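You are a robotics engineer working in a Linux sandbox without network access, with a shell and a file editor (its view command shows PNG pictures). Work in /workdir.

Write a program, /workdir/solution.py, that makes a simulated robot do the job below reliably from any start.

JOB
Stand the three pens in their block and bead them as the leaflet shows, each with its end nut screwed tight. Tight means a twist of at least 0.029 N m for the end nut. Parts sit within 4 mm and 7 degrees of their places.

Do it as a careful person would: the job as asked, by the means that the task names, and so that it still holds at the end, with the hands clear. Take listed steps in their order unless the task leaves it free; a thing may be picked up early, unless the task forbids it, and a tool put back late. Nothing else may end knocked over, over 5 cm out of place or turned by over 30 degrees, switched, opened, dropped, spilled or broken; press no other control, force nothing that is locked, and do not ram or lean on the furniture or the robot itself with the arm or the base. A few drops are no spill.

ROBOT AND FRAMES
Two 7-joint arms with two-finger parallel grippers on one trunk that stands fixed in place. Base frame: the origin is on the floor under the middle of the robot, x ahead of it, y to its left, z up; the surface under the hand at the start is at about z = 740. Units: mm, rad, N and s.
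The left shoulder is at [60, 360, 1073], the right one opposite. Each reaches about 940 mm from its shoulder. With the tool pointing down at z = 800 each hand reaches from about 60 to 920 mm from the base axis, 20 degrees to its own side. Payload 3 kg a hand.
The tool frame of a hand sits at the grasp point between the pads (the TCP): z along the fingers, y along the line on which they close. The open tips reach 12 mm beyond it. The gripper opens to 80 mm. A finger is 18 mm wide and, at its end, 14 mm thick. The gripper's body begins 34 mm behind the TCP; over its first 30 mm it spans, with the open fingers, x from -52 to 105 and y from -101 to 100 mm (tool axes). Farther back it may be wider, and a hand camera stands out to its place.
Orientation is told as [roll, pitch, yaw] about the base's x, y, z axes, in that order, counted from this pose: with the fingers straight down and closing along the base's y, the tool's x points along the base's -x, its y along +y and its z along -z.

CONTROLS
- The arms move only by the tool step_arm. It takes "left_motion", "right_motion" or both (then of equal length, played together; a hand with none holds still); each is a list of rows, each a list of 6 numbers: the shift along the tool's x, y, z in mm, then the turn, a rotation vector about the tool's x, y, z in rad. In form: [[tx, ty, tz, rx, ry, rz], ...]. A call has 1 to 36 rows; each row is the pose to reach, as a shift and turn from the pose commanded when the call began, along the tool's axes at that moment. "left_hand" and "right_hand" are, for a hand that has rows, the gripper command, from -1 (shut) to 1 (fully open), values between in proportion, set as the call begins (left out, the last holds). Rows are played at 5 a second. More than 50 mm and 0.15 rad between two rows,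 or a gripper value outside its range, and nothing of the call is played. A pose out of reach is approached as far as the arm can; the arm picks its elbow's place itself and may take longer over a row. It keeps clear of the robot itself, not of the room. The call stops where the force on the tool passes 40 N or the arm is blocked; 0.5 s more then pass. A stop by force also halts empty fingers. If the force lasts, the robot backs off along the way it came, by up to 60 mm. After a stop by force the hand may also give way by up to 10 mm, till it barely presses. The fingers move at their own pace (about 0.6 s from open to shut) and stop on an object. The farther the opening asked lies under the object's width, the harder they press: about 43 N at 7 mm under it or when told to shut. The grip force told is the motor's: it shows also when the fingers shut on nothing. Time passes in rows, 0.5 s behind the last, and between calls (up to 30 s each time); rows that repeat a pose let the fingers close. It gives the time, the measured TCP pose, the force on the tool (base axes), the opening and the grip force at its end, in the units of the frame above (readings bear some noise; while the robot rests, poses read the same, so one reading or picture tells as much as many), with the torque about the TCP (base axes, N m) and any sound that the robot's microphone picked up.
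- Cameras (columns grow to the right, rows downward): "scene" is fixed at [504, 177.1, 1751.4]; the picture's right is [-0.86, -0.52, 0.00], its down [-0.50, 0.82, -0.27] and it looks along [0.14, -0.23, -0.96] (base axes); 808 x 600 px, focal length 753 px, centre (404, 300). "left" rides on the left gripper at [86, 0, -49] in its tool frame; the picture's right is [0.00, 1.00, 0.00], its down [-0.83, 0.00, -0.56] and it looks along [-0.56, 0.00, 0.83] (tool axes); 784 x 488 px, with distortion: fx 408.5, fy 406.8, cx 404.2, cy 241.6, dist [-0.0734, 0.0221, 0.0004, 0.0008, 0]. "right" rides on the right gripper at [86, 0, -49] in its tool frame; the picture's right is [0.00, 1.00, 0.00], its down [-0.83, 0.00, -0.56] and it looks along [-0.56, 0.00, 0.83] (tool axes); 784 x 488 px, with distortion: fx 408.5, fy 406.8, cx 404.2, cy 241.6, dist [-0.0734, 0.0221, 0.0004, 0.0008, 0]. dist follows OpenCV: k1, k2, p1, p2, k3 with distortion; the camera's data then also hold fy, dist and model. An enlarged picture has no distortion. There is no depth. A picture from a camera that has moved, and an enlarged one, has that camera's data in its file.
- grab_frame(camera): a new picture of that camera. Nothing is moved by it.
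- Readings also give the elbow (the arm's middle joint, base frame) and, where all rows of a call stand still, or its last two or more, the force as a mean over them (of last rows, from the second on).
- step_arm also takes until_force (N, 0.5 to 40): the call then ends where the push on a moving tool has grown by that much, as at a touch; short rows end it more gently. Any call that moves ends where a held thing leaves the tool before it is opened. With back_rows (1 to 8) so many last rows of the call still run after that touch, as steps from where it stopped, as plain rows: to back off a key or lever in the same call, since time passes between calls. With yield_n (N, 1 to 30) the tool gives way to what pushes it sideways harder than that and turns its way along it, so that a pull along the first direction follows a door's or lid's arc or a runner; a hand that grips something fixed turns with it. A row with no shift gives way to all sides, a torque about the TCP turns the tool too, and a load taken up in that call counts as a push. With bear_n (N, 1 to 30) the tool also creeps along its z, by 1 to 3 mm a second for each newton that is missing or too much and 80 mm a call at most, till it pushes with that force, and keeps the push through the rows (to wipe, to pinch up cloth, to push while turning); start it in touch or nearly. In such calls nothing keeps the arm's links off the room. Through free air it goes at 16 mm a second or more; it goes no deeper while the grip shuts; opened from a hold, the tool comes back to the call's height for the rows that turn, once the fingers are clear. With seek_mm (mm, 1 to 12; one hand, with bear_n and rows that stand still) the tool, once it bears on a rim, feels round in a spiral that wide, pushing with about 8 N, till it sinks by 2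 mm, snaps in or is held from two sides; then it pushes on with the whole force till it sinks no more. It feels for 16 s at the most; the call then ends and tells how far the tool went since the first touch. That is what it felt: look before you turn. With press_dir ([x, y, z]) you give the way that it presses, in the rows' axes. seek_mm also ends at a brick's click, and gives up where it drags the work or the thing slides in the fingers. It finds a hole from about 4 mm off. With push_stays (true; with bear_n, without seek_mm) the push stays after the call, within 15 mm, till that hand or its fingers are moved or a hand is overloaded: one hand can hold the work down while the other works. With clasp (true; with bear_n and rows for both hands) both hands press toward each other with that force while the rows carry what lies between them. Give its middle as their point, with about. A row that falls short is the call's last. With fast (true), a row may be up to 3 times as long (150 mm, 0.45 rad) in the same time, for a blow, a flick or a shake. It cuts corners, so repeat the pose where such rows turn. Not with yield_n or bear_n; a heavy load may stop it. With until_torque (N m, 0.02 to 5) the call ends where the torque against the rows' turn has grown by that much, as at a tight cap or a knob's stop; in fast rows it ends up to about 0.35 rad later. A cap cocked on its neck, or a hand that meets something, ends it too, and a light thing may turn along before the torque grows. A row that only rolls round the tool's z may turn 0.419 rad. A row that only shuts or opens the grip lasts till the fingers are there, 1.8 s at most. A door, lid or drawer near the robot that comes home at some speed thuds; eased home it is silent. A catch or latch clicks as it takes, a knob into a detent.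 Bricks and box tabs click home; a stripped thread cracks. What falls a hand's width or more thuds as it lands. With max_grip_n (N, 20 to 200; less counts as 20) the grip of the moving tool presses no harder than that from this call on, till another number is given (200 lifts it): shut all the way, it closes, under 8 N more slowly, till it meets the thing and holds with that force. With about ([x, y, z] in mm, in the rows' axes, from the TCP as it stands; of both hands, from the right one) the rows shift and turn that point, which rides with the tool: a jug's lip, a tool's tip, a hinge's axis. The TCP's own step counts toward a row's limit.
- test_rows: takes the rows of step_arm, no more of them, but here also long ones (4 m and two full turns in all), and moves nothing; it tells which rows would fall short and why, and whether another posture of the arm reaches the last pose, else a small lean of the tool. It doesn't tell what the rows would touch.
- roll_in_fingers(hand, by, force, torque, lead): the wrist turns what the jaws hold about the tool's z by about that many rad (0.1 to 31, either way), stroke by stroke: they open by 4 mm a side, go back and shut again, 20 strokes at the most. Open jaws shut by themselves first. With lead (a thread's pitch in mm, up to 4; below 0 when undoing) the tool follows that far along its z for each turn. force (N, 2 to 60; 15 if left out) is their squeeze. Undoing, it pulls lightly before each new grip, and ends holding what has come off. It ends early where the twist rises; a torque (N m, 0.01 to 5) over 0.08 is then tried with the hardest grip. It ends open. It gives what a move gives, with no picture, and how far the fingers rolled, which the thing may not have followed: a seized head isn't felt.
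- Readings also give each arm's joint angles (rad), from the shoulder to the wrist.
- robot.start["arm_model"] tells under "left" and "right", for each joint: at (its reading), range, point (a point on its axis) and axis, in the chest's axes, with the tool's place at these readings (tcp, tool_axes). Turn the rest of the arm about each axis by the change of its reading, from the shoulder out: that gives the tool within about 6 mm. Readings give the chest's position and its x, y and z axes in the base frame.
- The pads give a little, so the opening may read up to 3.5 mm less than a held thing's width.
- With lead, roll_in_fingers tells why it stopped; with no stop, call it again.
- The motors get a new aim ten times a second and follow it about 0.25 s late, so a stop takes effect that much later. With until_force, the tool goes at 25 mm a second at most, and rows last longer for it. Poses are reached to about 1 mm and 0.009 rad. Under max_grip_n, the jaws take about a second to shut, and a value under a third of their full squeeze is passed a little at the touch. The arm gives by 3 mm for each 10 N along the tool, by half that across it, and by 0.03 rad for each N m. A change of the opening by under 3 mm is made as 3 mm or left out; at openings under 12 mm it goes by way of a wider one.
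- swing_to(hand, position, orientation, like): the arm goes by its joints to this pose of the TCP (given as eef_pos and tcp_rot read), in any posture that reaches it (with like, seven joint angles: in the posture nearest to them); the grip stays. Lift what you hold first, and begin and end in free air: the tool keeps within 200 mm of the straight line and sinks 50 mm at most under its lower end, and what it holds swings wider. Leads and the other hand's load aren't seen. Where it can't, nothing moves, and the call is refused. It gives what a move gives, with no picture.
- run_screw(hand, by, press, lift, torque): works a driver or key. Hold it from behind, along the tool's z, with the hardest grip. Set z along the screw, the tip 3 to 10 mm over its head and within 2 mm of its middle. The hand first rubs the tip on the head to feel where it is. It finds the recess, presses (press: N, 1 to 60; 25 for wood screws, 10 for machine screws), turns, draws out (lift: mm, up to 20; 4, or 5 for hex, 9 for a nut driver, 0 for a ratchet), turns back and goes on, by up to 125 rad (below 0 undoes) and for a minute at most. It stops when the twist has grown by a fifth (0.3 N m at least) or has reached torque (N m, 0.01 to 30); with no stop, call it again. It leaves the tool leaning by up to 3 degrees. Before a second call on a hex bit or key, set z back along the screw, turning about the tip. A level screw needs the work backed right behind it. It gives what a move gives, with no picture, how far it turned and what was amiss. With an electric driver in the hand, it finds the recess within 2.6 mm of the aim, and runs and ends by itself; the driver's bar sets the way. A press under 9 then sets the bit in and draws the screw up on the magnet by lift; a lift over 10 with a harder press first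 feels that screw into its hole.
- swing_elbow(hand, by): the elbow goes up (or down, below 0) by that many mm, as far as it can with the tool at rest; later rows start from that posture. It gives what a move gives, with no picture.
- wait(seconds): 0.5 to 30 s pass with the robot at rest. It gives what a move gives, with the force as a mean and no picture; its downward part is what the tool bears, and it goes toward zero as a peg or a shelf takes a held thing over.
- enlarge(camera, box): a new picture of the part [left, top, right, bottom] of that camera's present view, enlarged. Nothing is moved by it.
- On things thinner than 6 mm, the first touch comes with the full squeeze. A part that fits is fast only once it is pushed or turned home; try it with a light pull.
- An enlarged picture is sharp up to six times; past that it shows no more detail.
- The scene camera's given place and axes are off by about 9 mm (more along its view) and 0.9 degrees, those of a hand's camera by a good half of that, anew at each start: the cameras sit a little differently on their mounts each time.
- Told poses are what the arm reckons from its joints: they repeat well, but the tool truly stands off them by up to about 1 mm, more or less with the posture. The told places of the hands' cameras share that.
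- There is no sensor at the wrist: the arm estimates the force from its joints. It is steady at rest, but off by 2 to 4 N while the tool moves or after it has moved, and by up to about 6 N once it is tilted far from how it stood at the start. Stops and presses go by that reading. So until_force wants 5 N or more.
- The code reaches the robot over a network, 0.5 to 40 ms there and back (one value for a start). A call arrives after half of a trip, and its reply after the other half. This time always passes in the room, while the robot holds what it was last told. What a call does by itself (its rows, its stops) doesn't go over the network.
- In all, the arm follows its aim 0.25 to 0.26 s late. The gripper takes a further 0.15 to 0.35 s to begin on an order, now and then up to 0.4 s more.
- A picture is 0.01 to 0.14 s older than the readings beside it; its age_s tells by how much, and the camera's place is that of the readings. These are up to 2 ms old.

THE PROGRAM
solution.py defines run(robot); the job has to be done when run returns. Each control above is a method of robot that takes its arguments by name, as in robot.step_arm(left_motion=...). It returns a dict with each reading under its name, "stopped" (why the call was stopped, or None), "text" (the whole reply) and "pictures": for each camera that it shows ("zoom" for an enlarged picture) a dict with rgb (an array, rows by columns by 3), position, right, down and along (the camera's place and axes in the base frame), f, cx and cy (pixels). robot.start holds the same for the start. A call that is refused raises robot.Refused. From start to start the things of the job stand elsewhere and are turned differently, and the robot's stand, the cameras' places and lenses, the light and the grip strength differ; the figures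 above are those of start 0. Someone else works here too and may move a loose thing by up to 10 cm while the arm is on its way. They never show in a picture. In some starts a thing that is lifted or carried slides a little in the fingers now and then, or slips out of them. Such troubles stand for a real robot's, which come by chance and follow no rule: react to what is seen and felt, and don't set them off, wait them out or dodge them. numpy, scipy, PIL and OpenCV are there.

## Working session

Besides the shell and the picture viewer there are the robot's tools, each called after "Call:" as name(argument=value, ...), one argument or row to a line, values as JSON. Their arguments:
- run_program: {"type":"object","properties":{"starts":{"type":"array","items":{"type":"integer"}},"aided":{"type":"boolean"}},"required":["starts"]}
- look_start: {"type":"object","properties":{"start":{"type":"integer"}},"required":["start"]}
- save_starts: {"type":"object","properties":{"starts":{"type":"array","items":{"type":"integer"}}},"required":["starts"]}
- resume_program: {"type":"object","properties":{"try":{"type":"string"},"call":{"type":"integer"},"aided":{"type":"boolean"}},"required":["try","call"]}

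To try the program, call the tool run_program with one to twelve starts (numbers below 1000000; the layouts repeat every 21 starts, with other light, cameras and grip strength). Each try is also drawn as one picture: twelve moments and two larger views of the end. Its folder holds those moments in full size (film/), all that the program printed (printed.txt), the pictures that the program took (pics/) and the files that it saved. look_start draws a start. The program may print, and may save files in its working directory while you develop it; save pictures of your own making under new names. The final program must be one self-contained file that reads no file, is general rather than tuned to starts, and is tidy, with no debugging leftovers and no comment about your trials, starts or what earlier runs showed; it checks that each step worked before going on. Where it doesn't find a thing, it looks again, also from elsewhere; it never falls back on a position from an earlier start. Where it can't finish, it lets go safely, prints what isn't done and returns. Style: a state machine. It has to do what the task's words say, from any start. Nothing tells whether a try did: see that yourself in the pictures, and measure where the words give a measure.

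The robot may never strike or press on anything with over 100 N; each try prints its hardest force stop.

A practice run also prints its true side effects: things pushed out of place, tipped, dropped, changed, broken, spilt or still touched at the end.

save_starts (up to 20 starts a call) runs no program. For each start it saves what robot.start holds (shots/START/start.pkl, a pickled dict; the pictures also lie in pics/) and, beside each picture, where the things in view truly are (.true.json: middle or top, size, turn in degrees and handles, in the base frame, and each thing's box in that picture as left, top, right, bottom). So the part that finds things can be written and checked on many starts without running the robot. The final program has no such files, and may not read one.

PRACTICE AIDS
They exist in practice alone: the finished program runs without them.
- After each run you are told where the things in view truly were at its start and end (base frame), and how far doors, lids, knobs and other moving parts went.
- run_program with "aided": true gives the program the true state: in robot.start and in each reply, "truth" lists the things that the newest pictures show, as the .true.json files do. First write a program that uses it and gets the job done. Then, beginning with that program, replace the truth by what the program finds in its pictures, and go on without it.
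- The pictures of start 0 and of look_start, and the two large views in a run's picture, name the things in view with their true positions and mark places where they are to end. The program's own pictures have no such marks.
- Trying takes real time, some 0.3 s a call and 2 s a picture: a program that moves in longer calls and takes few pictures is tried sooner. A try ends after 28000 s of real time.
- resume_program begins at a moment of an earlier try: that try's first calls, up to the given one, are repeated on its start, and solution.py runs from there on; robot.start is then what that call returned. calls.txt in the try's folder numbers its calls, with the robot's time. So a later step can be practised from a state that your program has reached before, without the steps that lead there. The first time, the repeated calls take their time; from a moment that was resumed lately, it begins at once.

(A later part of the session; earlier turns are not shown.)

```bash
cd /workdir && cat src/f_table.py
```

```text
# ------------------------------------------------------------------------ the things and the room around them

PATTERN = {"pink": ("white round", "red diamond", "yellow round"),     # from left to right, seen from the label
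           "teal": ("blue barrel", "white diamond", "green round"),
           "black": ("orange round", "purple barrel", "pink diamond")}
WIDTH = {"round": 21.6, "diamond": 22.4, "barrel": 17.4, "nut": 13.0, "pen": 11.0, "block": 64.0}
OPENING = {"round": 30.0, "diamond": 31.0, "barrel": 28.0, "nut": 23.0, "pen": 27.0, "block": 80.0}
HALF_HEIGHT = {"round": 10.0, "diamond": 10.0, "barrel": 10.0, "nut": 8.0}
GRIP_HEIGHTS = {"pen": (57.0, 49.0, 65.0), "block": (36.0,)}            # tried in turn where a grip fails
LEAST_TILT, MOST_TILT = -25.0, 45.0                 # beyond these the hand's body meets the table before the fingers
HOLD_HEIGHT, STANDBY, THREAD_DEPTH, INSERT_DEPTH = 69.0, 75.0, 24.0, 30.0
WIDE_BASE, NARROW_BASE, HOVER, LIFT = 60.0, 45.0, 55.0, 30.0
REACH = 740.0                                       # from the shoulder, seen from above, for work at ease
TURN_Z = 870.0                                      # the TCP's height while a pen is turned upright
PRISING_ROLL = 0.187                                # lifts one finger over a peg while the other is down on the board
LEFTMOST = 135.0                                    # for a pen beyond this y the arms get in each other's way


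def sheet_of_balls(size, z, radius):
    """Rows of x, y, z and radius that cover the top of a slab."""
    x, y = (np.linspace(radius - side / 2, side / 2 - radius, int(side / 8) + 1) for side in size[:2])
    return np.insert(cuboid(x, y, (z - radius,)), 3, radius, axis=1)


def string_of_balls(start, end, radius):
    return np.insert(cuboid((0,), (0,), np.linspace(start, end, int((end - start) / 5) + 1)), 3, radius, axis=1)


BALLS = {
    "block": sheet_of_balls(BLOCK_SIZE, 46, 3), "cradle": sheet_of_balls(CRADLE_SIZE + 6, 25, 4),
    "board": np.vstack([sheet_of_balls(BOARD_SIZE, 8, 3)] + [np.insert(PEGS + z * UP, 3, 2, axis=1) for z in (11, 15.5)]),
    "round": string_of_balls(0, 0, 11), "diamond": string_of_balls(0, 0, 11.3), "barrel": string_of_balls(-3, 3, 9),
    "nut": string_of_balls(-3, 2, 7), "pen": np.vstack([string_of_balls(4, 78, 5.5), string_of_balls(82, 147, 1.5)]),
    "beaded pen": np.vstack([string_of_balls(40, 80, 7), string_of_balls(90, 135, 14), string_of_balls(145, 148, 7)]),
}


def balls_of(kind, p, R):
    return np.c_[BALLS[kind][:, :3] @ R.T + p, BALLS[kind][:, 3]]


def hand_boxes(opening):
    """Low and high corners, in the tool frame, of the finger tips, the fingers and the hand's body."""
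    tips, fingers = opening / 2 + 15, opening / 2 + 26
    return np.array([[[-9, -tips, -6], [9, tips, 12]], [[-11, -fingers, -34], [11, fingers, -6]],
                     [[-52, -101, -100], [105, 101, -34]]])


def hand_depth(R):
    """How far the hand's lowest point lies under the TCP."""
    return (hand_boxes(20) * -R[2]).max(axis=1).sum(axis=1).max()


def clearance(p, R, opening, balls):
    """The least gap between the hand and any of the balls."""
    boxes, near = hand_boxes(opening), balls[norm(balls[:, :3] - p) < 220]
    beyond = np.abs(((near[:, :3] - p) @ R)[:, None] - boxes.mean(axis=1)) - np.ptp(boxes, axis=1) / 2
    return (norm(np.maximum(beyond, 0)) + np.minimum(beyond.max(axis=-1), 0) - near[:, 3:]).min(initial=50.0)


def reachable(arm, p, R, balls):
    """Whether the arm has an easy posture for a pose, with its links clear of the table and of the balls."""
    posture, strain = arm.posture(p, R)
    if strain > 6 or posture[12] < TABLE + 70:
        return False
    if any(norm(p[:2] - q[:2]) < 25 and norm(turn_between(R, Q)) < 0.3 for q, Q in arm.shunned):
        return False
    return all((distance_to_line(balls[:, :3], start, end) - balls[:, 3]).min(initial=np.inf) > 64
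               for start, end in arm.links(p, R, posture))


def fits(arm, p, R, opening, balls, margin):
    return clearance(p, R, opening, balls) > margin and reachable(arm, p, R, balls)


def low_way(arm, course, balls, levels):
    """The poses that take a loaded hand along a course, climbing to a higher level only where it must; or None."""
    last = course[0]
    way = [(at_height(last[0], levels[0]), last[1])]
    for (p, R), (q, Q) in zip(course, course[1:]):
        for share in np.linspace(0, 1, int(norm(q - p) / 30) + 4):
            place, axes = p + share * (q - p), R @ turn(share * turn_between(R, Q))
            step = next((k for k, z in enumerate(levels) if fits(arm, at_height(place, z), axes, 40, balls, 15)), None)
            if step is None:
                return None
            if step:
                way += [(at_height(last[0], z), last[1]) for z in (levels[0], levels[step])]
            levels, last = levels[step:], (place, axes)
        way.append((at_height(q, levels[0]), Q))
    return way


def in_sight(target, p, R, balls):
    """Whether the camera of a hand at a pose has a free view of a target."""
    tall = balls[(norm(balls[:, :2] - target[:2]) > 16) & (balls[:, 2] + balls[:, 3] > target[2] + 14)]
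    return (distance_to_line(tall[:, :3], target, p + R @ CAMERA_PLACE) > tall[:, 3] + 8).all()


def holds(arm, thing):
    """Whether the shut fingers are as far apart as a thing is wide."""
    return -4.5 < arm.width - WIDTH[thing.kind] < 5


def gap_on_table(first, second):
    """The least gap between two sets of balls, seen from above."""
    return (norm(first[:, None, :2] - second[:, :2]) - first[:, 3:] - second[:, 3]).min(initial=np.inf)


def room_at(spot, balls):
    return gap_on_table(np.r_[spot, 0][None], balls)


class Thing:
    """Something on the table. Its place is None while it has to be looked for."""

    def __init__(self, colour, kind):
        self.colour, self.kind = colour, kind
        self.p, self.R = None, np.eye(3)
        self.placed, self.moves, self.fumbles = False, 0, 0
        self.leeway = 0                             # how far the fingers may nudge its neighbours to get at it
        self.real = self                            # in a copy made for planning: the thing that it stands for

    def __str__(self):
        return f"{self.colour} {self.kind}" + " bead" * (self.kind in ("round", "diamond", "barrel"))

    @property
    def axis(self):
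        return self.R[:, 2]

    @property
    def upright(self):
        return self.axis[2] > 0.99

    def point(self, height):
        return self.p + height * self.axis

    @property
    def anchor(self):
        """The point at which it is to be gripped."""
        heights = GRIP_HEIGHTS.get(self.kind, (0,))
        return self.point(heights[self.fumbles % len(heights)])

    def covers(self, point, size):
        """Whether points lie over a rectangle of a size around it."""
        if self.p is None:
            return np.zeros(point.shape[:-1], bool)
        return (np.abs((point[..., :2] - self.p[:2]) @ self.R[:2, :2]) < size[:2] / 2).all(axis=-1)

    def balls(self):
        return balls_of(self.kind, self.p, self.R)


class Part(Thing):
    """A bead or nut, which belongs at a certain height on a certain pen."""

    def __init__(self, name, pen, layer):
        super().__init__(*name.split())
        self.pen, self.layer = pen, layer
        self.release = max(SEATS[layer] + 1.5, PEN_LENGTH - THREAD_DEPTH)

    def settled(self, p, R, standing):
        """A copy of it, for planning, as it comes to rest on the table after it is let go in a pose."""
        twin = copy.copy(self)
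        twin.p = at_height(p, TABLE + (HALF_HEIGHT[self.kind] if standing else WIDTH[self.kind] / 2))
        twin.R = np.eye(3) if standing else pointing(heading(azimuth_of(R[:, 2]))) if self.kind == "nut" else R
        return twin


class Pen(Thing):
    def __init__(self, colour, slot):
        super().__init__(colour, "pen")
        self.slot, self.tight = slot, False
        self.parts = [Part(name, self, layer) for layer, name in enumerate(PATTERN[colour] + ("steel nut",))]

    def shape(self, count, pieces=5):
        """The topmost pieces of the standing pen with so many parts on it."""
        solids = [lathe([(5.5, HOLE_DEPTH + 1), (5.5, BARREL_END)])]
        solids += [SHAPES[part.kind].solids[0] + seat * UP for part, seat in zip(self.parts[:count], SEATS)]
        solids += [rod(SEATS[count] - 10)] if count < 4 else []
        return Shape(solids[-pieces:], step=0.8)


class Grasp:
    """A way to hold a thing: the tool's pose when it is taken, and the thing's pose in the tool frame."""

    def __init__(self, arm, thing, p, R):
        self.arm, self.thing, self.p, self.R = arm, thing, p, R
        self.offset, self.axes = (thing.p - p) @ R, R.T @ thing.R
        self.opening = OPENING[thing.kind]
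        self.bias = np.zeros(3)                     # how far the camera misplaces the thing in the hand

    @property
    def shape(self):
        """What the hand's camera sees of the held thing."""
        return SHAPES["collar" if self.thing.kind == "pen" else self.thing.kind]

    @property
    def place(self):
        """Where the held thing is now."""
        return self.arm.p + self.arm.R @ self.offset

    @property
    def upright_tilt(self):
        """The tool's tilt at which the thing stands upright."""
        return np.degrees(np.arctan2(self.axes[0, 2], -self.axes[2, 2]))

    @property
    def righting_tilt(self):
        """The tilt at which a bead or nut can be set on the table so that it stands, or None."""
        tilt = self.upright_tilt if self.thing.kind == "nut" else wrapped(2 * self.upright_tilt - 20) / 2 + 10
        allowed = np.clip(tilt, LEAST_TILT, MOST_TILT)
        return allowed if abs(tilt - allowed) < 24 and abs(self.axes[1, 2]) < 0.2 else None

    def pose(self, p, azimuth):
        """The tool's pose that holds the thing upright at p."""
        R = tool(azimuth, self.upright_tilt)
        return p - R @ self.offset, R

    def viewing_pose(self, seat, azimuth):
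        """The tool's pose, with the thing upright, in which the camera sees a standing pen past the fingers."""
        R = tool(azimuth, self.upright_tilt)
        return seat + PEN_LENGTH * UP - R @ (5, 0, 41), R


class Table:
    """What is known about the table and the things on it, and plans for handling them."""

    def __init__(self, left, right):
        self.left, self.right = left, right
        self.block, self.board, self.cradle = Thing("pen", "block"), Thing("bead", "board"), Thing("pen", "cradle")
        self.pens = [Pen(colour, slot) for slot, colour in enumerate(PATTERN, -1)]
        self.parts = [pen.parts[layer] for layer in range(4) for pen in self.pens]
        self.inside = np.zeros(GRID.shape[:2])      # distance from the table's edge
        self.free = self.inside > 0                 # where nothing has been found yet
        self.leaflet = np.zeros((0, 4))
        self.site = None                            # the block's pose for the work

    def loose(self, things):
        return [thing for thing in things if not thing.placed and thing.p is not None]

    def seat(self, pen, site=None):
        """Where a pen's tip stands in the block."""
        p, R = site or (self.block.p, self.block.R)
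        return p + pen.slot * HOLE_PITCH * R[:, 0] + PEN_SEAT * UP

    def approach(self, site=None):
        """The azimuth square to the block that leads away from the robot."""
        across = (site or (self.block.p, self.block.R))[1][:, 1]
        return azimuth_of(across * np.sign(across[0]))

    def obstacles(self, *skipped, site=None, leeway=0):
        """Balls for all that is on the table; with a site, as it will be once the pens stand in the block there."""
        things = self.loose([self.board, self.cradle] + self.parts + self.pens + [self.block] * (site is None))
        balls = [self.leaflet] + [thing.balls() - [0, 0, 0, leeway * (thing.kind not in ("block", "pen"))]
                                  for thing in things if thing not in skipped]
        balls += [balls_of("block", *site)] if site and self.block not in skipped else []
        balls += [balls_of("beaded pen", self.seat(pen, site), np.eye(3)) for pen in self.pens
                  if (site or pen.placed) and pen not in skipped]
        return np.vstack(balls)

    def floor_under(self, point):
        raised = self.board.covers(point, BOARD_SIZE + 2) or self.cradle.covers(point, CRADLE_SIZE)
        return TABLE + BOARD_SIZE[2] * bool(raised and point[2] > TABLE + 12.5)

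    def other(self, arm):
        return self.right if arm is self.left else self.left

    def arms_for(self, point):
        return (self.left, self.right) if point[1] > 0 else (self.right, self.left)

    def vantage(self, target, distance, tilts, azimuths=None):
        """An arm and a pose from which it sees a target, freely if that can be, with room to step to both sides."""
        balls = self.obstacles()
        for freely, arm in itertools.product((True, False), self.arms_for(target)):
            easiest = azimuth_of(target - arm.shoulder) + 180
            for azimuth, tilt in itertools.product(azimuths or easiest + np.r_[0, -40, 40, -80, 80, -130, 130, 180], tilts):
                R = tool(azimuth, tilt)
                p = arm.aim(target, R, distance)
                if all((in_sight(target, side, R, balls) or not freely) and fits(arm, side, R, 80, balls, 12)
                       for side in (p - WIDE_BASE * R[:, 1], p + WIDE_BASE * R[:, 1])):
                    return arm, p, R
        raise OutOfSight(f"no arm can look at {np.round(target)}")

    def ways(self, thing):
        """Azimuths and tilts in which a thing can be gripped, each with a cost."""
        if thing.kind == "block":
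            return [(azimuth_of(thing.R[:, 0]) + turned, 0, 0) for turned in (0, 180)]
        if thing.kind == "pen":
            slope = np.degrees(np.arcsin(thing.axis[2]))
            return [(azimuth_of(thing.axis), slope + tilt, abs(tilt + 12) / 10) for tilt in (-12, -6, 0, 5)]
        if thing.upright:
            return [(azimuth, tilt, abs(tilt) / 8) for azimuth in range(0, 360, 15) for tilt in (0, 12, -12, 24, -24, 34)]
        ways, tipped = [], np.degrees(np.arccos(thing.axis[2]))
        for tilt in range(int(LEAST_TILT), int(MOST_TILT) + 1, 5):
            leans = [(0, tipped), (180, -tipped)] + [(0, tipped - 180), (180, 180 - tipped)] * (thing.kind != "nut")
            for turned, lean in leans:
                left_over = abs(tilt + lean - np.clip(tilt + lean, LEAST_TILT, MOST_TILT))
                if left_over < 23:
                    ways.append((azimuth_of(thing.axis) + turned, tilt, left_over / 4 + (abs(tilt) + abs(tilt + lean)) / 60))
        return ways + [(azimuth_of(thing.axis) + turned, tilt, 20 + abs(tilt) / 8 + 3 * (turned % 90 > 0) + (turned % 180 > 0))
                       for turned in range(0, 360, 15) for tilt in (0, 12, -12, 24, -24)]

    def grasps(self, thing, site=None):
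        """The grasps that are within reach and clear of all else, the best first."""
        anchor = thing.anchor
        floor = self.floor_under(anchor)
        balls = self.obstacles(thing.real, self.cradle if thing.kind == "pen" else None, site=site, leeway=thing.leeway)
        balls = balls[balls[:, 2] + balls[:, 3] > floor + 0.5]
        found, near = [], norm(balls[:, :3] - anchor) < 25
        for azimuth, tilt, cost in self.ways(thing):
            R = tool(azimuth, tilt)
            lift = max(floor + 1.5 + hand_depth(R) - anchor[2], 0)
            p = anchor + lift * (UP - np.tan(np.radians(tilt / 2)) * heading(azimuth))
            between = near & (np.abs((balls[:, :3] - p) @ R[:, 1]) + balls[:, 3] < WIDTH[thing.kind] / 2)
            gap = clearance(p, R, OPENING[thing.kind], balls[~between])
            cost += 0 if in_sight(anchor, p + HOVER * UP, R, balls) else 6
            for rank, arm in enumerate([self.left] if thing.kind == "pen" else self.arms_for(anchor)):
                twist = abs(wrapped(azimuth - azimuth_of(anchor - arm.shoulder) - 180))
                if gap > 0.5 and lift < 11:
                    found.append((cost + 12 / min(gap, 12) + rank / 2 + twist / 180, Grasp(arm, thing, p, R)))
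        for _, grasp in sorted(found, key=lambda item: item[0]):
            if reachable(grasp.arm, grasp.p, grasp.R, balls) and reachable(grasp.arm, grasp.p + 170 * UP, grasp.R, balls):
                yield grasp

    def turning_poses(self, grasp):
        """Poses that turn a held pen upright, low over the most open place; none where there is no room."""
        arm, balls = grasp.arm, self.obstacles(grasp.thing)

        def openness(spot):
            rooms = self.inside[cell_of(spot)], room_at(spot, balls), REACH + 80 - norm((spot - arm.shoulder)[:2])
            return min(*rooms, 120) - norm(spot - arm.p) / 20

        for spot in sorted(cuboid(range(620, 821, 20), range(100, 521, 20), (TURN_Z,)), key=openness, reverse=True):
            azimuth = azimuth_of(spot - arm.shoulder) + 40          # askew, so that the wrist turns over smoothly
            poses = [(spot, tool(azimuth, grasp.upright_tilt - lean)) for lean in (90, 45, 0)]
            if all(fits(arm, p, R, 40, balls, 30) for p, R in poses):
                return poses
        return []

    def under_hand(self, grasp):
        """The parts that the hand would meet as it stands a pen in its hole."""
        p, R = grasp.pose(self.seat(grasp.thing), self.approach())
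        return [part for part in self.loose(self.parts) if clearance(p, R, grasp.opening, part.balls()) < 0]

    def threading_azimuth(self, grasp, site=None):
        """An azimuth in which the held part can be taken over its pen's rod and down along it, or None."""
        part = grasp.thing
        seat, balls = self.seat(part.pen, site), self.obstacles(part.pen, site=site)
        easiest = azimuth_of(seat - grasp.arm.shoulder) + 180
        for turned in sorted(range(-165, 181, 15), key=abs):
            p, R = grasp.pose(seat + part.release * UP, easiest + turned)
            above = grasp.viewing_pose(seat, easiest + turned)[0]
            stations = [p] + [above + side * NARROW_BASE * R[:, 1] for side in (-1, 1)]
            if all(fits(grasp.arm, station, R, 40, balls, 4) for station in stations):
                return easiest + turned
        return None

    def threading_grasp(self, part, site=None):
        """A grasp with which a part can go straight onto its pen, or None."""
        tried = set()
        for grasp in self.grasps(part, site) if part.upright else ():
            manner = (grasp.arm, round(grasp.upright_tilt))
            if manner not in tried and self.threading_azimuth(grasp, site) is not None:
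                return grasp
            tried.add(manner)
        return None

    def handy(self, thing):
        """Whether a thing lies so that the next step with it can be done."""
        if thing.upright:
            return self.threading_grasp(thing, self.site) is not None
        grasp = next(self.grasps(thing), None)
        return grasp is not None and grasp.righting_tilt is not None

    def setting_down(self, grasp, site=None):
        """The tool's pose that sets a held thing down on a free and handy spot, upright if that can be; or None."""
        thing, arm, balls = grasp.thing, grasp.arm, self.obstacles(grasp.thing)
        if thing.kind == "block":
            p, R = site or self.site
            poses = [grasp.pose(p, attitude(R @ grasp.axes.T)[0] + turned) for turned in (0, 180)]
            return next((pose for pose in poses if fits(arm, *pose, 80, balls, 1)), None)
        righted = grasp.righting_tilt is not None
        tilt = grasp.righting_tilt if righted else attitude(grasp.R)[1]
        hull = np.vstack(SHAPES[thing.kind].solids) @ grasp.axes.T + grasp.offset
        taken = np.vstack([self.obstacles(thing, site=self.site), balls])
        spots = cuboid(range(585, 820, 20), range(-440, 460, 20), (TABLE + PEN_SEAT,))
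        row = np.array([self.seat(pen, self.site) for pen in self.pens[::2]])
        behind = row - 90 * heading(self.approach(self.site))       # where the left hand will be
        spots = spots[(distance_to_line(spots, *row) > 80) & (distance_to_line(spots, *behind) > 130)]
        spots = spots[norm(spots[:, :2] - arm.shoulder[:2]) < REACH]
        spots = spots[[self.inside[cell_of(spot)] > 42 and room_at(spot, taken) > 38 for spot in spots]]
        spots = spots[np.argsort(norm(spots - grasp.p) + 0.5 * np.abs(spots[:, 0] - 660))]
        while len(spots):
            for turned in sorted(range(-150, 181, 30), key=abs):
                R = tool(attitude(grasp.R)[0] + turned, tilt)
                p = at_height(spots[0], TABLE + max(hand_depth(R) + 1.0, 0.4 - (hull @ R[2]).min()))
                twin = thing.settled(p + R @ grasp.offset, R @ grasp.axes, righted)
                if gap_on_table(twin.balls(), balls) > 20 and fits(arm, p, R, grasp.opening, balls, 5):
                    if self.handy(twin):
                        return p, R
                    if righted:
                        break
            spots = spots[norm(spots - spots[0]) > 50]
        return None

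    def moving_grasp(self, thing, site=None):
        """A grasp with which a thing can be put in a better place, or None."""
        tried = set()
        for grasp in self.grasps(thing):
            manner = (grasp.righting_tilt is not None, grasp.arm, attitude(grasp.R)[1].round())
            if not manner[0] and thing.moves and any(righting for righting, _, _ in tried):
                continue
            if (manner not in tried or thing.kind == "block") and self.setting_down(grasp, site) is not None:
                return grasp
            tried.add(manner)
        return None

    def pegs_by(self, part):
        """The board's pegs at the height of their tops, the nearest to a part first."""
        pegs = self.board.p + PEGS @ self.board.R.T + PEG_TOP * UP
        return pegs[np.argsort(norm((pegs - part.p)[:, :2]))]

    def wedged(self, part):
        """Whether a part is a bead that is stuck on a peg beside its hole."""
        return part.kind != "nut" and 2.5 < norm((self.pegs_by(part)[0] - part.p)[:2]) < 7.5

    def prising(self, bead):
        """An arm, a pose and a span with one finger at a wedged bead, over its peg, and the other behind the next."""
        own, *others = self.pegs_by(bead)
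        brace = max((peg for peg in others if norm(peg - own) < 60), key=lambda peg: (peg - own) @ (bead.p - own))
        along = unit(at_height(brace - bead.p, 0))
        near, far = at_height(bead.p, own[2]) - WIDTH[bead.kind] / 2 * along, brace + 1.5 * along
        for arm, turned in itertools.product(self.arms_for(bead.p), (-90, 90)):
            R = turn(PRISING_ROLL * np.cross(UP, along)) @ tool(azimuth_of(along) + turned)
            p = (near + far) / 2 - 12 * R[:, 2]
            if fits(arm, p, R, norm(far - near) + 9, self.obstacles(bead, self.board), 0):
                return arm, p, R, norm(far - near)
        raise Setback(f"there is no way to free the {bead}")

    def from_the_right(self):
        """The pens in the order of their holes, from the robot's right."""
        return sorted(self.pens, key=lambda pen: self.seat(pen)[1])

    def next_to_tighten(self):
        return next(pen for pen in self.from_the_right() if not pen.tight)

    def holding_pose(self, pen, site=None):
        """The left tool's pose for holding a standing pen by its barrel."""
        azimuth = self.approach(site)
        return self.seat(pen, site) + HOLD_HEIGHT * UP - 4 * heading(azimuth), tool(azimuth, 88)

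    def suits(self, site, margin):
        """Whether all of the work can be done with the block at a site."""
        block = balls_of("block", *site)
        fixed = self.obstacles(self.block, *self.parts)
        if min(self.inside[cell_of(ball)] for ball in block[::7]) < 12 + margin or not -12 < self.approach(site) < 24:
            return False
        if gap_on_table(block[::3], fixed[::2]) < 6 + margin:
            return False
        for pen in self.pens:
            p, R = self.holding_pose(pen, site)
            top = self.seat(pen, site) + 160 * UP
            if top[1] > LEFTMOST - margin:
                return False
            beyond = top + (20 + margin) * heading(azimuth_of(top - self.right.shoulder))
            if not (fits(self.left, p, R, 40, fixed, margin) and fits(self.left, p - STANDBY * R[:, 2], R, 40, fixed, margin)
                    and fits(self.right, beyond, LEVEL, 40, fixed, 45)):
                return False
        movable = site[0] is self.block.p or self.moving_grasp(self.block, site)
        return movable and all(any(self.grasps(pen, site)) or not any(self.grasps(pen)) for pen in self.loose(self.pens))

    def choose_site(self):
        """The suitable pose of the block that needs the least rearranging."""
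        block, parts = self.block, np.array([at_height(part.p, TABLE) for part in self.loose(self.parts)])
        sites = [((block.p, block.R), 0.0, 2)]
        for x, y, azimuth in itertools.product(range(600, 740, 12), range(-190, 130, 12), (-8, 0, 8, 16, 22)):
            along = azimuth_of(block.R[:, 0]) + wrapped(2 * (azimuth + 90 - azimuth_of(block.R[:, 0]))) / 2
            sites.append(((np.array([x, y, TABLE]), turn(UP * np.radians(along))),
                          3 + abs(x - 650) / 35 + abs(y - 30) / 150 + abs(azimuth - 8) / 30, 10))

        def effort(item):
            (p, R), cost, _ = item
            near = distance_to_line(parts, p - HOLE_PITCH * R[:, 0], p + HOLE_PITCH * R[:, 0])
            return cost + np.clip((90 - near) / 30, 0, 1).sum()

        for site, _, margin in sorted(sites, key=effort):
            if self.suits(site, margin):
                return site
        raise Setback("there is no room for the block")
```

```bash
cd /workdir && sed -n 1,330p src/g_job.py
```

```text
# ----------------------------------------------------------------------------------------- the state machine

SURVEYS = ((640, 0, 10), (730, 50, 25), (560, -40, 0), (680, -20, 18))     # x, sideways shift and tilt of the hand
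CALIBRATION = ((180, 0, 290, 110), (180, 0, 290, -110), (180, 25, 240, 0), (180, -20, 250, 0), (240, 0, 250, 60),
               (120, 0, 250, -60), (70, 10, 250, 50), (20, 30, 250, -50), (-70, 10, 250, 0))    # see calibrate
WOOD_TINT = np.array([1.0, 0.0, -1.0])
AGREEMENT = {"round": 0.6, "diamond": 0.6, "barrel": 0.55, "nut": 0.48, "pen": 0.45, "block": 0.55, "stacked": 0.37}
MOST_SETBACKS, MOST_MOVES, MOST_LEEWAY = 12, 6, 9
STROKE, STROKES, STROKE_START, PITCH, TWIST = 4.8, 7, -3.35, 0.35, 0.05


class Job:
    """Each state is a method that does one step, checks it and returns the next state."""

    def __init__(self, robot):
        self.robot = robot
        self.left, self.right = self.arms = Arm(robot, "left"), Arm(robot, "right")
        self.table = Table(*self.arms)
        self.overview = []                          # the pictures of the latest survey
        self.grasp, self.purpose = None, None       # what is being fetched, and the state that it is for
        self.board_seen = 0.0                       # how well the board showed before a part was taken off it
        self.setbacks, self.misses = 0, 0

    def run(self, state):
        while state:
            try:
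                state = state()
            except (Setback, self.robot.Refused) as trouble:
                print(f"Setback in {state.__name__}: {trouble}")
                self.setbacks += 1
                state = self.recover if self.setbacks <= MOST_SETBACKS else self.finish

    # ------------------------------------------------------------------------------------------ looking

    def use(self, arm):
        """Gets the other arm out of the way."""
        self.table.other(arm).park()
        return arm

    def study(self, points, distance, margin, tilts=(0, 15, -12), azimuths=None):
        """Two close pictures of some points."""
        arm, p, R = self.table.vantage(np.atleast_2d(points).mean(axis=0), distance, tilts, azimuths)
        self.use(arm).travel(p - WIDE_BASE * R[:, 1], R)
        return arm.stereo(p, R, WIDE_BASE, points, margin)

    def fit_block(self, views):
        block = self.table.block
        turns = [turn(UP * angle) @ block.R for angle in sorted(np.arange(-0.1, 0.11, 0.025), key=abs)]
        p, R, agreement = locate(SHAPES["block"], views, block.p, turns, (12, 12, 0), [3, 3, 3, 0, 0, 0.05])
        if agreement < AGREEMENT["block"]:
            raise Setback("the block is not where it was")
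        block.p, block.R = p, R

    def measure_block(self):
        """Finds the block's exact pose and, while it is empty, which side has the label."""
        block, approach = self.table.block, self.table.approach()
        views = self.study(block.p + SHAPES["block"].corners @ block.R.T, 290, 20, (0, -12, 10), (approach + 180, approach))
        self.fit_block(views)
        if not any(pen.placed for pen in self.table.pens):
            facing = np.sign((views[0].eye - block.p) @ block.R[:, 1])
            side = block.p + cuboid(range(-40, 41, 4), (32 * facing,), range(16, 31, 2)) @ block.R.T
            labelled = np.mean([coloured(view.colours(side), "pale") for view in views]) > 0.25
            if labelled == (facing > 0):
                block.R = turn(UP * np.pi) @ block.R

    def identify_parts(self, spot, wanted, sightings):
        """Looks closely at a spot for one of some parts of a colour, and shares out all sightings among them anew."""
        try:
            views = self.study(spot, 270, 26)
        except OutOfSight:
            return
        sightings.append({})
        for kind in {part.kind for part in wanted}:
            p, R, agreement = recognise(kind, views, spot)
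            hovers = (SHAPES[kind].solids[0] @ R[2]).min() + p[2] - self.table.floor_under(p) > 9
            if agreement > AGREEMENT[kind] and has_colour(views, p, wanted[0].colour) and not hovers:
                sightings[-1][kind] = (self.find_hole(views, p, R) if kind == "round" else (p, R)) + (agreement,)
        nothing = (None, np.eye(3), 0.0)
        choices = [[sighting.get(part.kind, nothing) for part, sighting in zip(wanted, order)]
                   for order in itertools.permutations(sightings + [{}] * len(wanted), len(wanted))]
        for part, pose in zip(wanted, max(choices, key=lambda poses: sum(pose[2] for pose in poses))):
            part.p, part.R = pose[:2]

    def search(self, parts, share_of, radius):
        """Keeps those parts that still show at their places, and looks closely at the other spots for the rest."""
        table, tasks = self.table, []
        for colour in sorted({part.colour for part in parts}):
            alike = [part for part in parts if part.colour == colour]
            spots = find_spots(share_of(colour) * table.free, radius, 0.2)
            for part in table.loose(alike):
                others = [spot for spot in spots if norm(spot - part.p[:2]) > 10]
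                part.p, spots = part.p if len(others) < len(spots) else None, others
            wanted, sightings = [part for part in alike if part.p is None], []
            tasks += [(max(rank + 1 - len(wanted), 0), -spot[1], spot, wanted, sightings)
                      for rank, spot in enumerate(spots)]
        for _, _, spot, wanted, sightings in sorted(tasks, key=lambda task: task[:2]):
            known = [part.p[:2] for part in table.loose(parts)]
            if any(part.p is None for part in wanted) and all(norm(spot - place) > 14 for place in known):
                self.identify_parts(at_height(spot, TABLE + 13), wanted, sightings)
        for part in table.loose(parts):
            table.free &= norm(GRID - part.p[:2]) > 15

    def find_hole(self, views, p, R):
        """The pose of a round bead, which is looked at from other sides till its hole is in plain view."""
        for turned in (0, 90, 45):
            if max(abs(unit(view.eye - p) @ R[:, 2]) for view in views) > 0.55:
                break
            try:
                sides = azimuth_of(R[:, 2]) + turned + np.r_[0, 30, -30, 180, 150, -150]
                views = self.study(p, 230, 22, azimuths=list(sides))
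            except OutOfSight:
                continue
            p, R, _ = recognise("round", views, p)
        return p, R

    def identify_pen(self, pen, centre, azimuth):
        """Looks closely at a lying pen whose barrel is about at a place, either way round."""
        try:
            views = self.study(centre + np.outer((-105, 105), heading(azimuth)), 290, 15)
        except OutOfSight:
            return
        found = []
        for way in (azimuth, azimuth + 180):
            turns = [pointing(heading(way + off)) for off in (0, -2, 2, -4, 4, -6, 6)]
            found.append(locate(SHAPES["pen"], views, centre - 50 * heading(way), turns, (13, 13, 8), [3, 3, 4, 0.05, 0.05, 0.05]))
        p, R, agreement = max(found, key=lambda r: r[2])
        if agreement > AGREEMENT["pen"] and has_colour(views, p + 45 * R[:, 2], pen.colour):
            pen.p, pen.R = p, R

    def sight(self, pen, views, count, pieces):
        """Measures a standing pen by its topmost pieces and the hole that it leans in. Returns whether they show."""
        seat = self.table.seat(pen)
        p, R, agreement = locate(pen.shape(count, pieces), views, seat, LEANS, (7, 7, 2), [1, 1, 1, 0.015, 0.015, 0])
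        if agreement > AGREEMENT["pen"]:
            top = p + PEN_LENGTH * R[:, 2]
            pen.R = pointing(unit(top - seat - HOLE_DEPTH * UP))
            pen.p = top - PEN_LENGTH * pen.axis
        return agreement > AGREEMENT["pen"]

    def shows_on(self, pen, layer, views):
        """Whether a pen's bead or nut shows in its place."""
        part = pen.parts[layer]
        p, _, agreement = locate(SHAPES[part.kind], views, pen.point(SEATS[layer]), [pen.R], (4, 4, 3), [2, 2, 2, 0, 0, 0])
        return agreement > AGREEMENT["stacked"] and has_colour(views, p, part.colour)

    def review(self, pen):
        """Looks from the side whether a pen stands in its hole and which of its parts are on it."""
        seat, approach = self.table.seat(pen), self.table.approach()
        views = self.study(seat + np.outer((45, 165), UP), 210, 15, (-25, -12),
                           [approach + turned for turned in (180, 215, 145, 0, 35, -35)])
        believed = sum(part.placed for part in pen.parts)
        counts = sorted(range(5), key=lambda count: abs(count - believed - 0.1))
        pen.placed = has_colour(views, seat + 66 * UP, pen.colour) and any(self.sight(pen, views, n, 5) for n in counts)
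        for layer, part in enumerate(pen.parts):
            part.placed = pen.placed and self.shows_on(pen, layer, views)
        pen.tight &= pen.parts[3].placed

    def board_agreement(self, arm):
        """How well the board shows in its place."""
        return match(SHAPES["board"], [arm.look()], self.table.board.p, [self.table.board.R], (3, 3, 0), 1.0)[2]

    def in_hand(self, grasp):
        """How far the held thing seems to have slid in the tool frame, its axes there, and the agreement."""
        arm, shape = grasp.arm, grasp.shape
        p, R = grasp.place + arm.R @ grasp.bias, arm.R @ grasp.axes
        views = [arm.look(p + shape.corners @ R.T, 8)]
        spread = [2, 2, 2.6] if grasp.thing.kind == "pen" else [0.3, 0.3, 2.6]
        q, Q, agreement = locate(shape, views, p, [R], (0, 0, 7), np.r_[spread, 0.15 * np.abs(arm.R[:, 1])])
        return (q - p + (Q - R) @ shape.middle) @ arm.R, arm.R.T @ Q, agreement

    def check_hold(self, grasp):
        """Makes sure that the thing is still in the fingers, and notes where it has slid to."""
        self.check_width(grasp.arm, grasp.thing)
        if grasp.thing.kind != "block":
            slid, axes, agreement = self.in_hand(grasp)
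            if agreement < AGREEMENT[grasp.thing.kind] - 0.15:
                raise Setback(f"the {grasp.thing} does not sit well in the fingers")
            if norm(slid) > 1.0:
                grasp.offset = grasp.offset + slid
            if norm(axes[:, 2] - grasp.axes[:, 2]) > 0.04:
                grasp.offset, grasp.axes = grasp.offset + (grasp.axes - axes) @ grasp.shape.middle, axes

    def check_width(self, arm, thing):
        if not holds(arm, thing):
            raise Setback(f"the {thing} is not between the fingers")

    # ------------------------------------------------------------------------------------------- moving

    def carry(self, grasp, p, R):
        """Takes a held thing to above or below a pose, as low as the way allows, so that it could not fall far."""
        arm, balls = grasp.arm, self.table.obstacles(grasp.thing)
        rises, ceiling = ((15, np.inf), SWING_Z) if is_level(R) else ((15, 60, np.inf), SAFE_Z)
        levels = [min(arm.p[2] + rise, ceiling) for rise in rises]
        courses = arm.courses(p, R) if is_level(R) == is_level(arm.R) else ()
        way = next(filter(None, (low_way(arm, course, balls, levels) for course in courses)), None)
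        if way is None:
            arm.travel(at_height(p, SAFE_Z), R)
        for place, axes in way or ():
            if not arm.is_at(place, axes):
                arm.go(place, axes, pace=22)

    def lower(self, grasp, p, R):
        """Carries the held thing to a pose, lowers it till it touches and lets it go."""
        arm, thing = grasp.arm, grasp.thing
        if not arm.is_at(at_height(p, arm.p[2]), R):
            self.carry(grasp, p, R)
        arm.go(p + 14 * UP, R)
        arm.move(p, R, until_force=7, pace=3)
        thing.p, thing.R = grasp.place, arm.R @ grasp.axes
        self.let_go(arm)

    def put_back(self, arm):
        """Returns what a hand still carries to the place that it was taken from."""
        grasp = arm.load
        if grasp:
            arm.play(np.zeros((3, 6)))
            if holds(arm, grasp.thing):
                R = grasp.R if isinstance(grasp.thing, Part) else grasp.thing.R @ grasp.axes.T
                self.lower(grasp, grasp.thing.p - R @ grasp.offset, R)
            grasp.thing.p, arm.load = None, None

    def put_down(self, arm):
        """Lowers what a hand carries onto whatever lies under it."""
        if arm.load:
            arm.move(at_height(arm.p, TABLE + 12), until_force=7, pace=5)

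    def let_go(self, arm):
        """Opens the fingers and takes them clear of what they held."""
        opening = arm.load.opening if arm.load else min(arm.width + 14, 80)
        arm.load = None
        arm.grip(opening)
        if is_level(arm.R):
            arm.move(arm.p - STANDBY * heading(attitude(arm.R)[0]), pace=20)
        elif arm.p[2] < SAFE_Z:
            arm.move(at_height(arm.p, SAFE_Z + 5), rest=1)

    # ------------------------------------------------------------------------------------------- states

    def survey(self):
        """Pictures of the whole table; after a miss, from other places."""
        x, shift, tilt = SURVEYS[self.misses % len(SURVEYS)]
        self.overview = []
        for arm in (self.right, self.left):
            self.use(arm).grip(80)
            views = []
            for y in (380, 220, 60):
                arm.travel(arm.aloft(np.array([x, arm.sign * (y + shift), 1060.0]), tool(180, tilt)), tool(180, tilt))
                views.append(arm.look())
            arm.gains = balance(views)
            self.overview += views
        return self.find_fixtures

    def find_fixtures(self):
        """Finds the table's top, the leaflet, the block, the board and the cradle."""
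        table, level = self.table, Chart(self.overview, TABLE + 4)
        top = main_hull(level.share("table") > 0.5, 14)
        table.inside = depth_in(top)
        paper = depth_in(main_hull(top & (level.share("white") > 0.5), 14))
        slope = np.dstack([GRID, TABLE + np.minimum(3 * paper, 270), np.full_like(paper, 6)])
        table.leaflet = slope[::6, ::6][(paper[::6, ::6] > 0) & (paper[::6, ::6] < 110)]
        table.free = top & (depth_in(paper == 0) > 18)
        dark, light = Chart(self.overview, TABLE + 32).share("dark wood"), level.share("light wood")
        free = table.free.copy()
        for thing, share, size in ((table.block, dark, BLOCK_SIZE), (table.board, light, BOARD_SIZE),
                                   (table.cradle, light, CRADLE_SIZE)):
            centre, azimuth, score = find_bar(share * free, *size[:2], 20)
            azimuth = azimuth_of(thing.R[:, 0]) + wrapped(2 * (azimuth - azimuth_of(thing.R[:, 0]))) / 2
            thing.p, thing.R = at_height(centre, TABLE) if score > 0.3 else None, turn(UP * np.radians(azimuth))
            free &= ~thing.covers(GRID, size + 20)
        if table.block.p is None or table.board.p is None:
            return self.miss("the block or the board")
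        return self.find_pens if self.left.calibrated and self.right.calibrated else self.calibrate

    def calibrate(self):
        """Finds how each camera sits on its hand, from pictures all around the block or the board."""
        for arm, thing in ((self.left, self.table.block), (self.right, self.table.board)):
            shape, views = SHAPES[thing.kind], []
            centre = thing.p + shape.middle
            for turned, tilt, distance, shift in CALIBRATION * (not arm.calibrated):
                R = tool(azimuth_of(centre - arm.shoulder) + turned, tilt)
                p = arm.aim(centre, R, distance) + shift * R[:, 1]
                if fits(arm, p, R, 80, self.table.obstacles(), 20):
                    self.use(arm).travel(p, R)
                    views.append(arm.look())
            if views:
                share = fit(shape, views, thing.p, thing.R, [10, 10, 1.5, 0, 0, 0.1], (16, 12, 8, 5, 3, 2, 1.4, 1, 1),
                            WOOD_TINT, calibrate=True)[2]
                arm.calibrated = share > 0.66
            if not arm.calibrated:
                arm.mount = np.zeros(7)
                raise Setback(f"the pictures of the {thing} do not agree")
        return self.find_fixtures

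    def find_pens(self):
        """Measures the block and the board, and finds the pens."""
        table, chart = self.table, Chart(self.overview, TABLE + 14)
        board = table.board
        board.p, board.R, _ = fit(SHAPES["board"], self.overview, board.p, board.R, [5, 5, 0, 0, 0, 0.1], (8, 5, 3, 2), WOOD_TINT)
        self.measure_block()
        table.free &= (table.inside > 10) & ~table.block.covers(GRID, BLOCK_SIZE + 10)
        for pen in table.pens:
            if pen.moves:
                self.review(pen)
            if not pen.placed:
                centre, azimuth, score = find_bar(chart.share(pen.colour) * table.free, 62, 11, 12)
                pen.p = None
                if score > 0.3:
                    self.identify_pen(pen, at_height(centre, TABLE + 14), azimuth)
                if pen.p is None:
                    return self.miss(f"the {pen}")
                table.free &= distance_to_line(GRID, pen.p[:2], pen.point(PEN_LENGTH)[:2]) > 12
        return self.find_parts

    def find_parts(self):
        """Finds the beads by their colours, then the nuts and any bead in the shade as things that stand out."""
        chart, unplaced = Chart(self.overview, TABLE + 14), [part for part in self.table.parts if not part.placed]
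        beads, odd = [part for part in unplaced if part.kind != "nut"], chart.seen - chart.share("table", "wood")
        self.search(beads, chart.share, 8)
        self.search([part for part in unplaced if part.kind == "nut"], lambda colour: odd, 5)
        self.search([bead for bead in beads if bead.p is None], lambda colour: odd, 8)
        missing = [f"the {part}" for part in unplaced if part.p is None]
        if missing:
            return self.miss(", ".join(missing))
        self.misses = 0
        return self.choose

    def miss(self, what):
        print(f"Not found: {what}")
```

```bash
cd /workdir && sed -n 331,640p src/g_job.py
```

```text
        self.misses += 1
        return self.survey if self.misses < 2 * len(SURVEYS) else self.finish

    def choose(self):
        """Picks the next step of the job."""
        table, block = self.table, self.table.block
        table.site = (block.p, block.R) if any(pen.placed for pen in table.pens) else table.choose_site()
        if any(map(table.wedged, table.loose(table.parts))):
            return self.prise
        awkward = [part for part in table.loose(table.parts) if not table.threading_grasp(part, table.site)]
        grasp = self.first_to_move(awkward)
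        if grasp:
            return self.errand(grasp, self.set_down)
        if table.site[0] is not block.p:
            footprint = balls_of("block", *table.site)
            in_the_way = [part for part in table.loose(table.parts) if gap_on_table(part.balls(), footprint) < 5]
            return self.errand(self.first_to_move(in_the_way or [block]), self.set_down)
        for thing in table.loose(table.from_the_right() + table.parts):
            grasp = table.threading_grasp(thing) if isinstance(thing, Part) else next(table.grasps(thing), None)
            if grasp and isinstance(thing, Part):
                return self.errand(grasp, self.thread)
            if grasp:
                clearing = self.first_to_move(table.under_hand(grasp))
                return self.errand(clearing, self.set_down) if clearing else self.errand(grasp, self.insert)
            grasp = self.first_to_move([part for part in table.loose(table.parts) if norm(part.p - thing.anchor) < 48])
            if grasp is None and thing.leeway < MOST_LEEWAY:
                thing.leeway += 3
                return self.choose
            return self.errand(grasp, self.set_down)
        return self.check_all if all(pen.tight for pen in table.pens) else self.hold_pen

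    def first_to_move(self, things):
        """A grasp for the first of some things that can be put in a better place, or None."""
        return next(filter(None, (self.table.moving_grasp(thing) for thing in things if thing.moves < MOST_MOVES)), None)

    def errand(self, grasp, purpose):
        if grasp is None:
            raise Setback("there is no way to take hold of the next thing")
        self.grasp, self.purpose = grasp, purpose
        return self.fetch

    def prise(self):
        """Tips a wedged bead off its peg by closing the fingers between the bead's top and the next peg."""
        bead = next(filter(self.table.wedged, self.table.loose(self.table.parts)))
        if bead.moves >= MOST_MOVES:
            print(f"The {bead} stays stuck on the board.")
            return self.finish
        arm, p, R, span = self.table.prising(bead)
        bead.p, bead.moves = None, bead.moves + 1
        self.use(arm).grip(span + 9)
        arm.travel(p + 20 * UP, R)
        arm.settle(p + 20 * UP)
        if not arm.move(p - 8 * UP, R, until_force=8, pace=1.5) or arm.p[2] > p[2] + 3:
            raise Setback(f"the fingers did not get down beside the {bead}")
        for opening in span - np.array([6, 11, 15, 19, 23]):
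            arm.play(np.tile([0, 0, 0.5, 0, 0, 0], (4, 1)), opening, max_grip_n=200)
            if opening < span - 10 and arm.width < opening + 2:
                break
        arm.move(arm.p + LIFT * UP, pace=8)
        self.let_go(arm)
        return self.survey

    def fetch(self):
        """Hovers over a thing, checks that it is still there, and grips it."""
        plan, arm, thing = self.grasp, self.grasp.arm, self.grasp.thing
        shape = SHAPES[thing.kind]
        self.use(arm).grip(plan.opening)
        arm.travel(plan.p + (150 if thing.kind == "block" else HOVER) * UP, plan.R)
        p, thing.p = thing.p, None
        if in_sight(p + thing.R @ shape.middle, arm.p, arm.R, self.table.obstacles()):
            views = [arm.look(p + shape.corners @ thing.R.T, 8)]
            p, _, agreement = locate(shape, views, p, [thing.R], (4, 4, 0), [2, 2, 0.3, 0, 0, 0])
            if agreement < AGREEMENT[thing.kind] - 0.05:
                raise Setback(f"the {thing} is not where it was")
        goal = p - plan.R @ plan.offset
        arm.go(goal + LIFT * UP, plan.R, rest=1)
        on_board = isinstance(thing, Part) and self.table.floor_under(p) > TABLE
        self.board_seen = self.board_agreement(arm) if on_board else 0
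        hindered = arm.move(goal, plan.R, until_force=10) and arm.p[2] > goal[2] + 2.5
        if not hindered:
            arm.settle(goal)
            arm.grip(0, max_grip_n=25 if isinstance(thing, Part) else 200)
        if hindered or not holds(arm, thing):
            thing.fumbles += 1
            arm.shunned += [(plan.p, plan.R)] * isinstance(thing, Part)
            raise Setback(f"the fingers did not get hold of the {thing}")
        thing.p, thing.moves = p, thing.moves + 1
        self.grasp = arm.load = Grasp(arm, thing, arm.p, arm.R)
        self.grasp.offset[1] = 0
        return self.lift

    def lift(self):
        """Notes how the thing sits in the fingers, lifts it and checks that it alone has come up."""
        grasp, arm, thing = self.grasp, self.grasp.arm, self.grasp.thing
        if thing.kind != "block":
            slid, _, agreement = self.in_hand(grasp)
            if agreement > AGREEMENT[thing.kind] and thing.kind == "pen":
                grasp.offset += slid
            elif agreement > AGREEMENT[thing.kind] and norm(slid) < 3:
                grasp.bias = slid
        arm.go(grasp.p + LIFT * UP, pace=4 if self.board_seen else 15, rest=1)
        if self.board_seen > 0.3 and self.board_agreement(arm) < 0.7 * self.board_seen:
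            raise Setback(f"the board comes up with the {thing}")
        self.check_hold(grasp)
        return self.purpose

    def set_down(self):
        """Sets the held bead, nut or block down in a better place and looks how it has come to lie."""
        grasp, thing = self.grasp, self.grasp.thing
        pose = self.table.setting_down(grasp)
        if pose is None:
            raise Setback(f"there is no room for the {thing}")
        self.lower(grasp, *pose)
        if thing.kind == "block":
            thing.p, thing.R = at_height(thing.p, TABLE), turn(UP * np.radians(azimuth_of(thing.R[:, 0])))
            self.measure_block()
        else:
            spot, thing.p = thing.p, None
            self.identify_parts(spot, [thing], [])
        return self.survey if thing.p is None else self.choose

    def insert(self):
        """Turns the held pen upright and stands it in its hole; where the tip meets the block, it tries beside."""
        grasp, arm, pen, table = self.grasp, self.grasp.arm, self.grasp.thing, self.table
        approach = table.approach()
        for p, R in table.turning_poses(grasp):
            if arm.is_at(p, arm.R):
                arm.swing(p, R)
            else:
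                self.carry(grasp, p, R)
                arm.go(p, R)
        p, R = grasp.pose(table.seat(pen) + (HOLE_DEPTH + 20) * UP - 25 * heading(approach), approach)
        self.carry(grasp, p, R)
        arm.go(p, R, rest=1)
        self.fit_block([arm.look()])
        mouth = table.seat(pen) + HOLE_DEPTH * UP
        for shift in (0, 0, 5, -5):
            self.check_hold(grasp)
            arm.go(*grasp.pose(mouth + 20 * UP, approach))
            p, R = grasp.pose(mouth + 4 * UP + shift * heading(approach), approach)
            arm.go(p, R)
            arm.settle(p)
            if arm.move(p - (4 + INSERT_DEPTH) * UP, R, until_force=7, pace=4) and grasp.place[2] < mouth[2] - 6:
                if arm.move(p - (4 + INSERT_DEPTH) * UP, R, until_force=6, pace=3):     # the barrel rests on the rim
                    arm.play(np.zeros((3, 6)), bear_n=9, seek_mm=2, press_dir=(-UP @ arm.R).tolist())
            if mouth[2] - grasp.place[2] > INSERT_DEPTH - 6:
                break
            arm.go(at_height(arm.p, p[2] + 16), pace=8, rest=1)
        else:
            raise Setback(f"the {pen} does not go into its hole")
        pen.p = None
        arm.grip(grasp.opening)
        arm.move(arm.p + 12 * UP)
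        self.let_go(arm)
        views = arm.stereo(at_height(arm.p, mouth[2] + 66), arm.R, NARROW_BASE, None)
        self.fit_block(views)
        pen.placed = has_colour(views, table.seat(pen) + 63 * UP, pen.colour) and self.sight(pen, views, 0, 2)
        if not pen.placed:
            raise Setback(f"the {pen} does not stand in its hole")
        print(f"The {pen} stands.")
        return self.choose

    def thread(self):
        """Takes the held bead or nut over its pen's rod, lowers it along the rod and lets it go."""
        grasp, arm, part = self.grasp, self.grasp.arm, self.grasp.thing
        pen, layer, half = part.pen, part.layer, HALF_HEIGHT[part.kind]
        for attempt in range(3):
            azimuth = self.table.threading_azimuth(grasp)
            if azimuth is None or abs(grasp.upright_tilt) > 45:
                return self.set_down
            p, R = grasp.viewing_pose(self.table.seat(pen), azimuth)
            self.carry(grasp, p - NARROW_BASE * R[:, 1], R)
            span = self.table.seat(pen) + np.outer((SEATS[layer] - 30, PEN_LENGTH), UP)
            if not self.sight(pen, arm.stereo(p, R, NARROW_BASE, span, 14), layer, 2):
                raise Setback(f"the rod of the {pen} is not where it was")
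            self.check_hold(grasp)
            arm.go(*grasp.pose(pen.point(PEN_LENGTH + half + 14), azimuth))
            p, R = grasp.pose(pen.point(PEN_LENGTH + half + 3), azimuth)
            arm.go(p, R)
            arm.settle(p)
            end, _ = grasp.pose(pen.point(part.release), azimuth)
            stopped = arm.move(end, R, until_force=7, pace=1.5 if part.kind == "nut" else 4)
            if not stopped or grasp.place[2] - pen.point(PEN_LENGTH)[2] < (7 if part.kind == "nut" else -5):
                break
            lowest = arm.p
            arm.go(lowest + 12 * UP, rest=1)
            if layer and not self.shows_on(pen, layer - 1, [arm.look(pen.point(SEATS[layer - 1]), 22)]):
                arm.go(lowest + UP, pace=3)         # the pen came along, so the part is on its rod after all
                break
            arm.go(p + 15 * UP)
        else:
            raise Setback(f"the {part} does not go onto the rod")
        part.p = None
        self.let_go(arm)
        part.placed = self.shows_on(pen, layer, [arm.look(pen.point(SEATS[layer]), 22)])
        if not part.placed:
            raise Setback(f"the {part} does not show on the {pen}")
        print(f"The {part} is on the {pen}.")
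        return self.choose

    def hold_pen(self):
        """The left hand grips a pen's barrel from the side and sets it upright."""
        pen, left = self.table.next_to_tighten(), self.left
        p, R = self.table.holding_pose(pen)
        standby = p - STANDBY * R[:, 2] + 25 * UP
        if not is_level(left.R):
            self.use(left).travel(standby - 30 * R[:, 1], R)
        left.grip(30)
        if not self.sight(pen, left.stereo(standby, R, 30, self.table.seat(pen) + np.outer((40, 160), UP)), 4, 5):
            raise Setback(f"the {pen} is not where it was")
        lean, pivot = pointing(pen.axis), pen.point(HOLE_DEPTH - 10)
        upright = pivot + p - self.table.seat(pen) - (HOLE_DEPTH - 10) * UP
        leaning = pivot + lean @ (upright - pivot)
        left.go(leaning - 40 * R[:, 2], lean @ R)
        left.go(leaning, lean @ R, pace=10)
        left.settle(leaning)
        left.grip(0, max_grip_n=25)
        self.check_width(left, pen)
        left.go(upright, R, pace=1, rest=1)
        return self.tighten

    def tighten(self):
        """The right hand runs the nut down in long strokes, then turns it till the twist is reached."""
        pen, right = self.table.next_to_tighten(), self.right
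        nut = self.table.seat(pen) + SEATS[3] * UP
        R = tool(azimuth_of(nut - right.shoulder))
        p = nut + 46 * UP + 25 * R[:, 1]
        right.grip(22)
        right.travel(p + NARROW_BASE * R[:, 1], R)
        nut, _, agreement = locate(SHAPES["nut"], right.stereo(p, R, -NARROW_BASE, nut, 20), nut, [np.eye(3)],
                                   (7, 7, 3), [2, 2, 1.5, 0, 0, 0])
        if agreement < AGREEMENT["nut"] - 0.05:
            raise Setback(f"the nut does not show on the {pen}")
        right.go(nut + 40 * UP, R)
        right.roll(STROKE_START - right.joints[6])
        level = tool(attitude(right.R)[0])
        right.go(nut + 6.5 * UP, level, pace=10)
        right.settle(nut + 6.5 * UP)
        for stroke in range(STROKES):
            right.grip(0, max_grip_n=20)
            self.check_width(right, pen.parts[3])
            if stroke == 0:
                right.play([[0, 0, 1, 0, 0, 0]])
            right.roll(STROKE)
            right.grip(22)
            right.roll(-STROKE if stroke < STROKES - 1 else -STROKE / 2)
        for _ in range(8):
            reply = right.read(self.robot.roll_in_fingers(hand="right", by=6.3, force=15, torque=TWIST, lead=PITCH))
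            if "twist" in (reply["stopped"] or "") and reply["fingers rolled"] < 0.5:
                break
        else:
            raise Setback(f"the nut on the {pen} does not get tight")
        pen.tight = True
        print(f"The nut on the {pen} is tight.")
        right.go(at_height(right.p, SWING_Z - 20))
        self.let_go(self.left)
        return self.choose

    def check_all(self):
        """Looks at each pen once more."""
        for pen in self.table.pens:
            self.review(pen)
        if not all(part.placed for part in self.table.parts):
            raise Setback("not all of the parts show on the pens")
        return self.finish

    def recover(self):
        """Frees the hands and has the table surveyed again."""
        for arm in (self.right, self.left):
            self.put_back(arm)
            self.let_go(arm)
            arm.park()
        return self.survey

    def finish(self):
        """Takes the hands clear and tells what is not done."""
        steps = (self.put_back, self.put_down, self.let_go, Arm.park)
        for arm, step in itertools.product((self.right, self.left), steps):
            try:
                step(arm)
            except (Setback, self.robot.Refused) as trouble:
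                print(f"While leaving: {trouble}")
        undone = []
        for pen in self.table.pens:
            lacking = ", ".join(str(part) for part in pen.parts if not part.placed)
            if not pen.placed or lacking or not pen.tight:
                fault = "does not stand" if not pen.placed else f"lacks its {lacking}" if lacking else "has a loose nut"
                undone.append(f"the {pen} {fault}")
        print("Not done: " + "; ".join(undone) if undone else "The three pens are beaded and their nuts are tight.")


def run(robot):
    job = Job(robot)
    job.run(job.survey)
```

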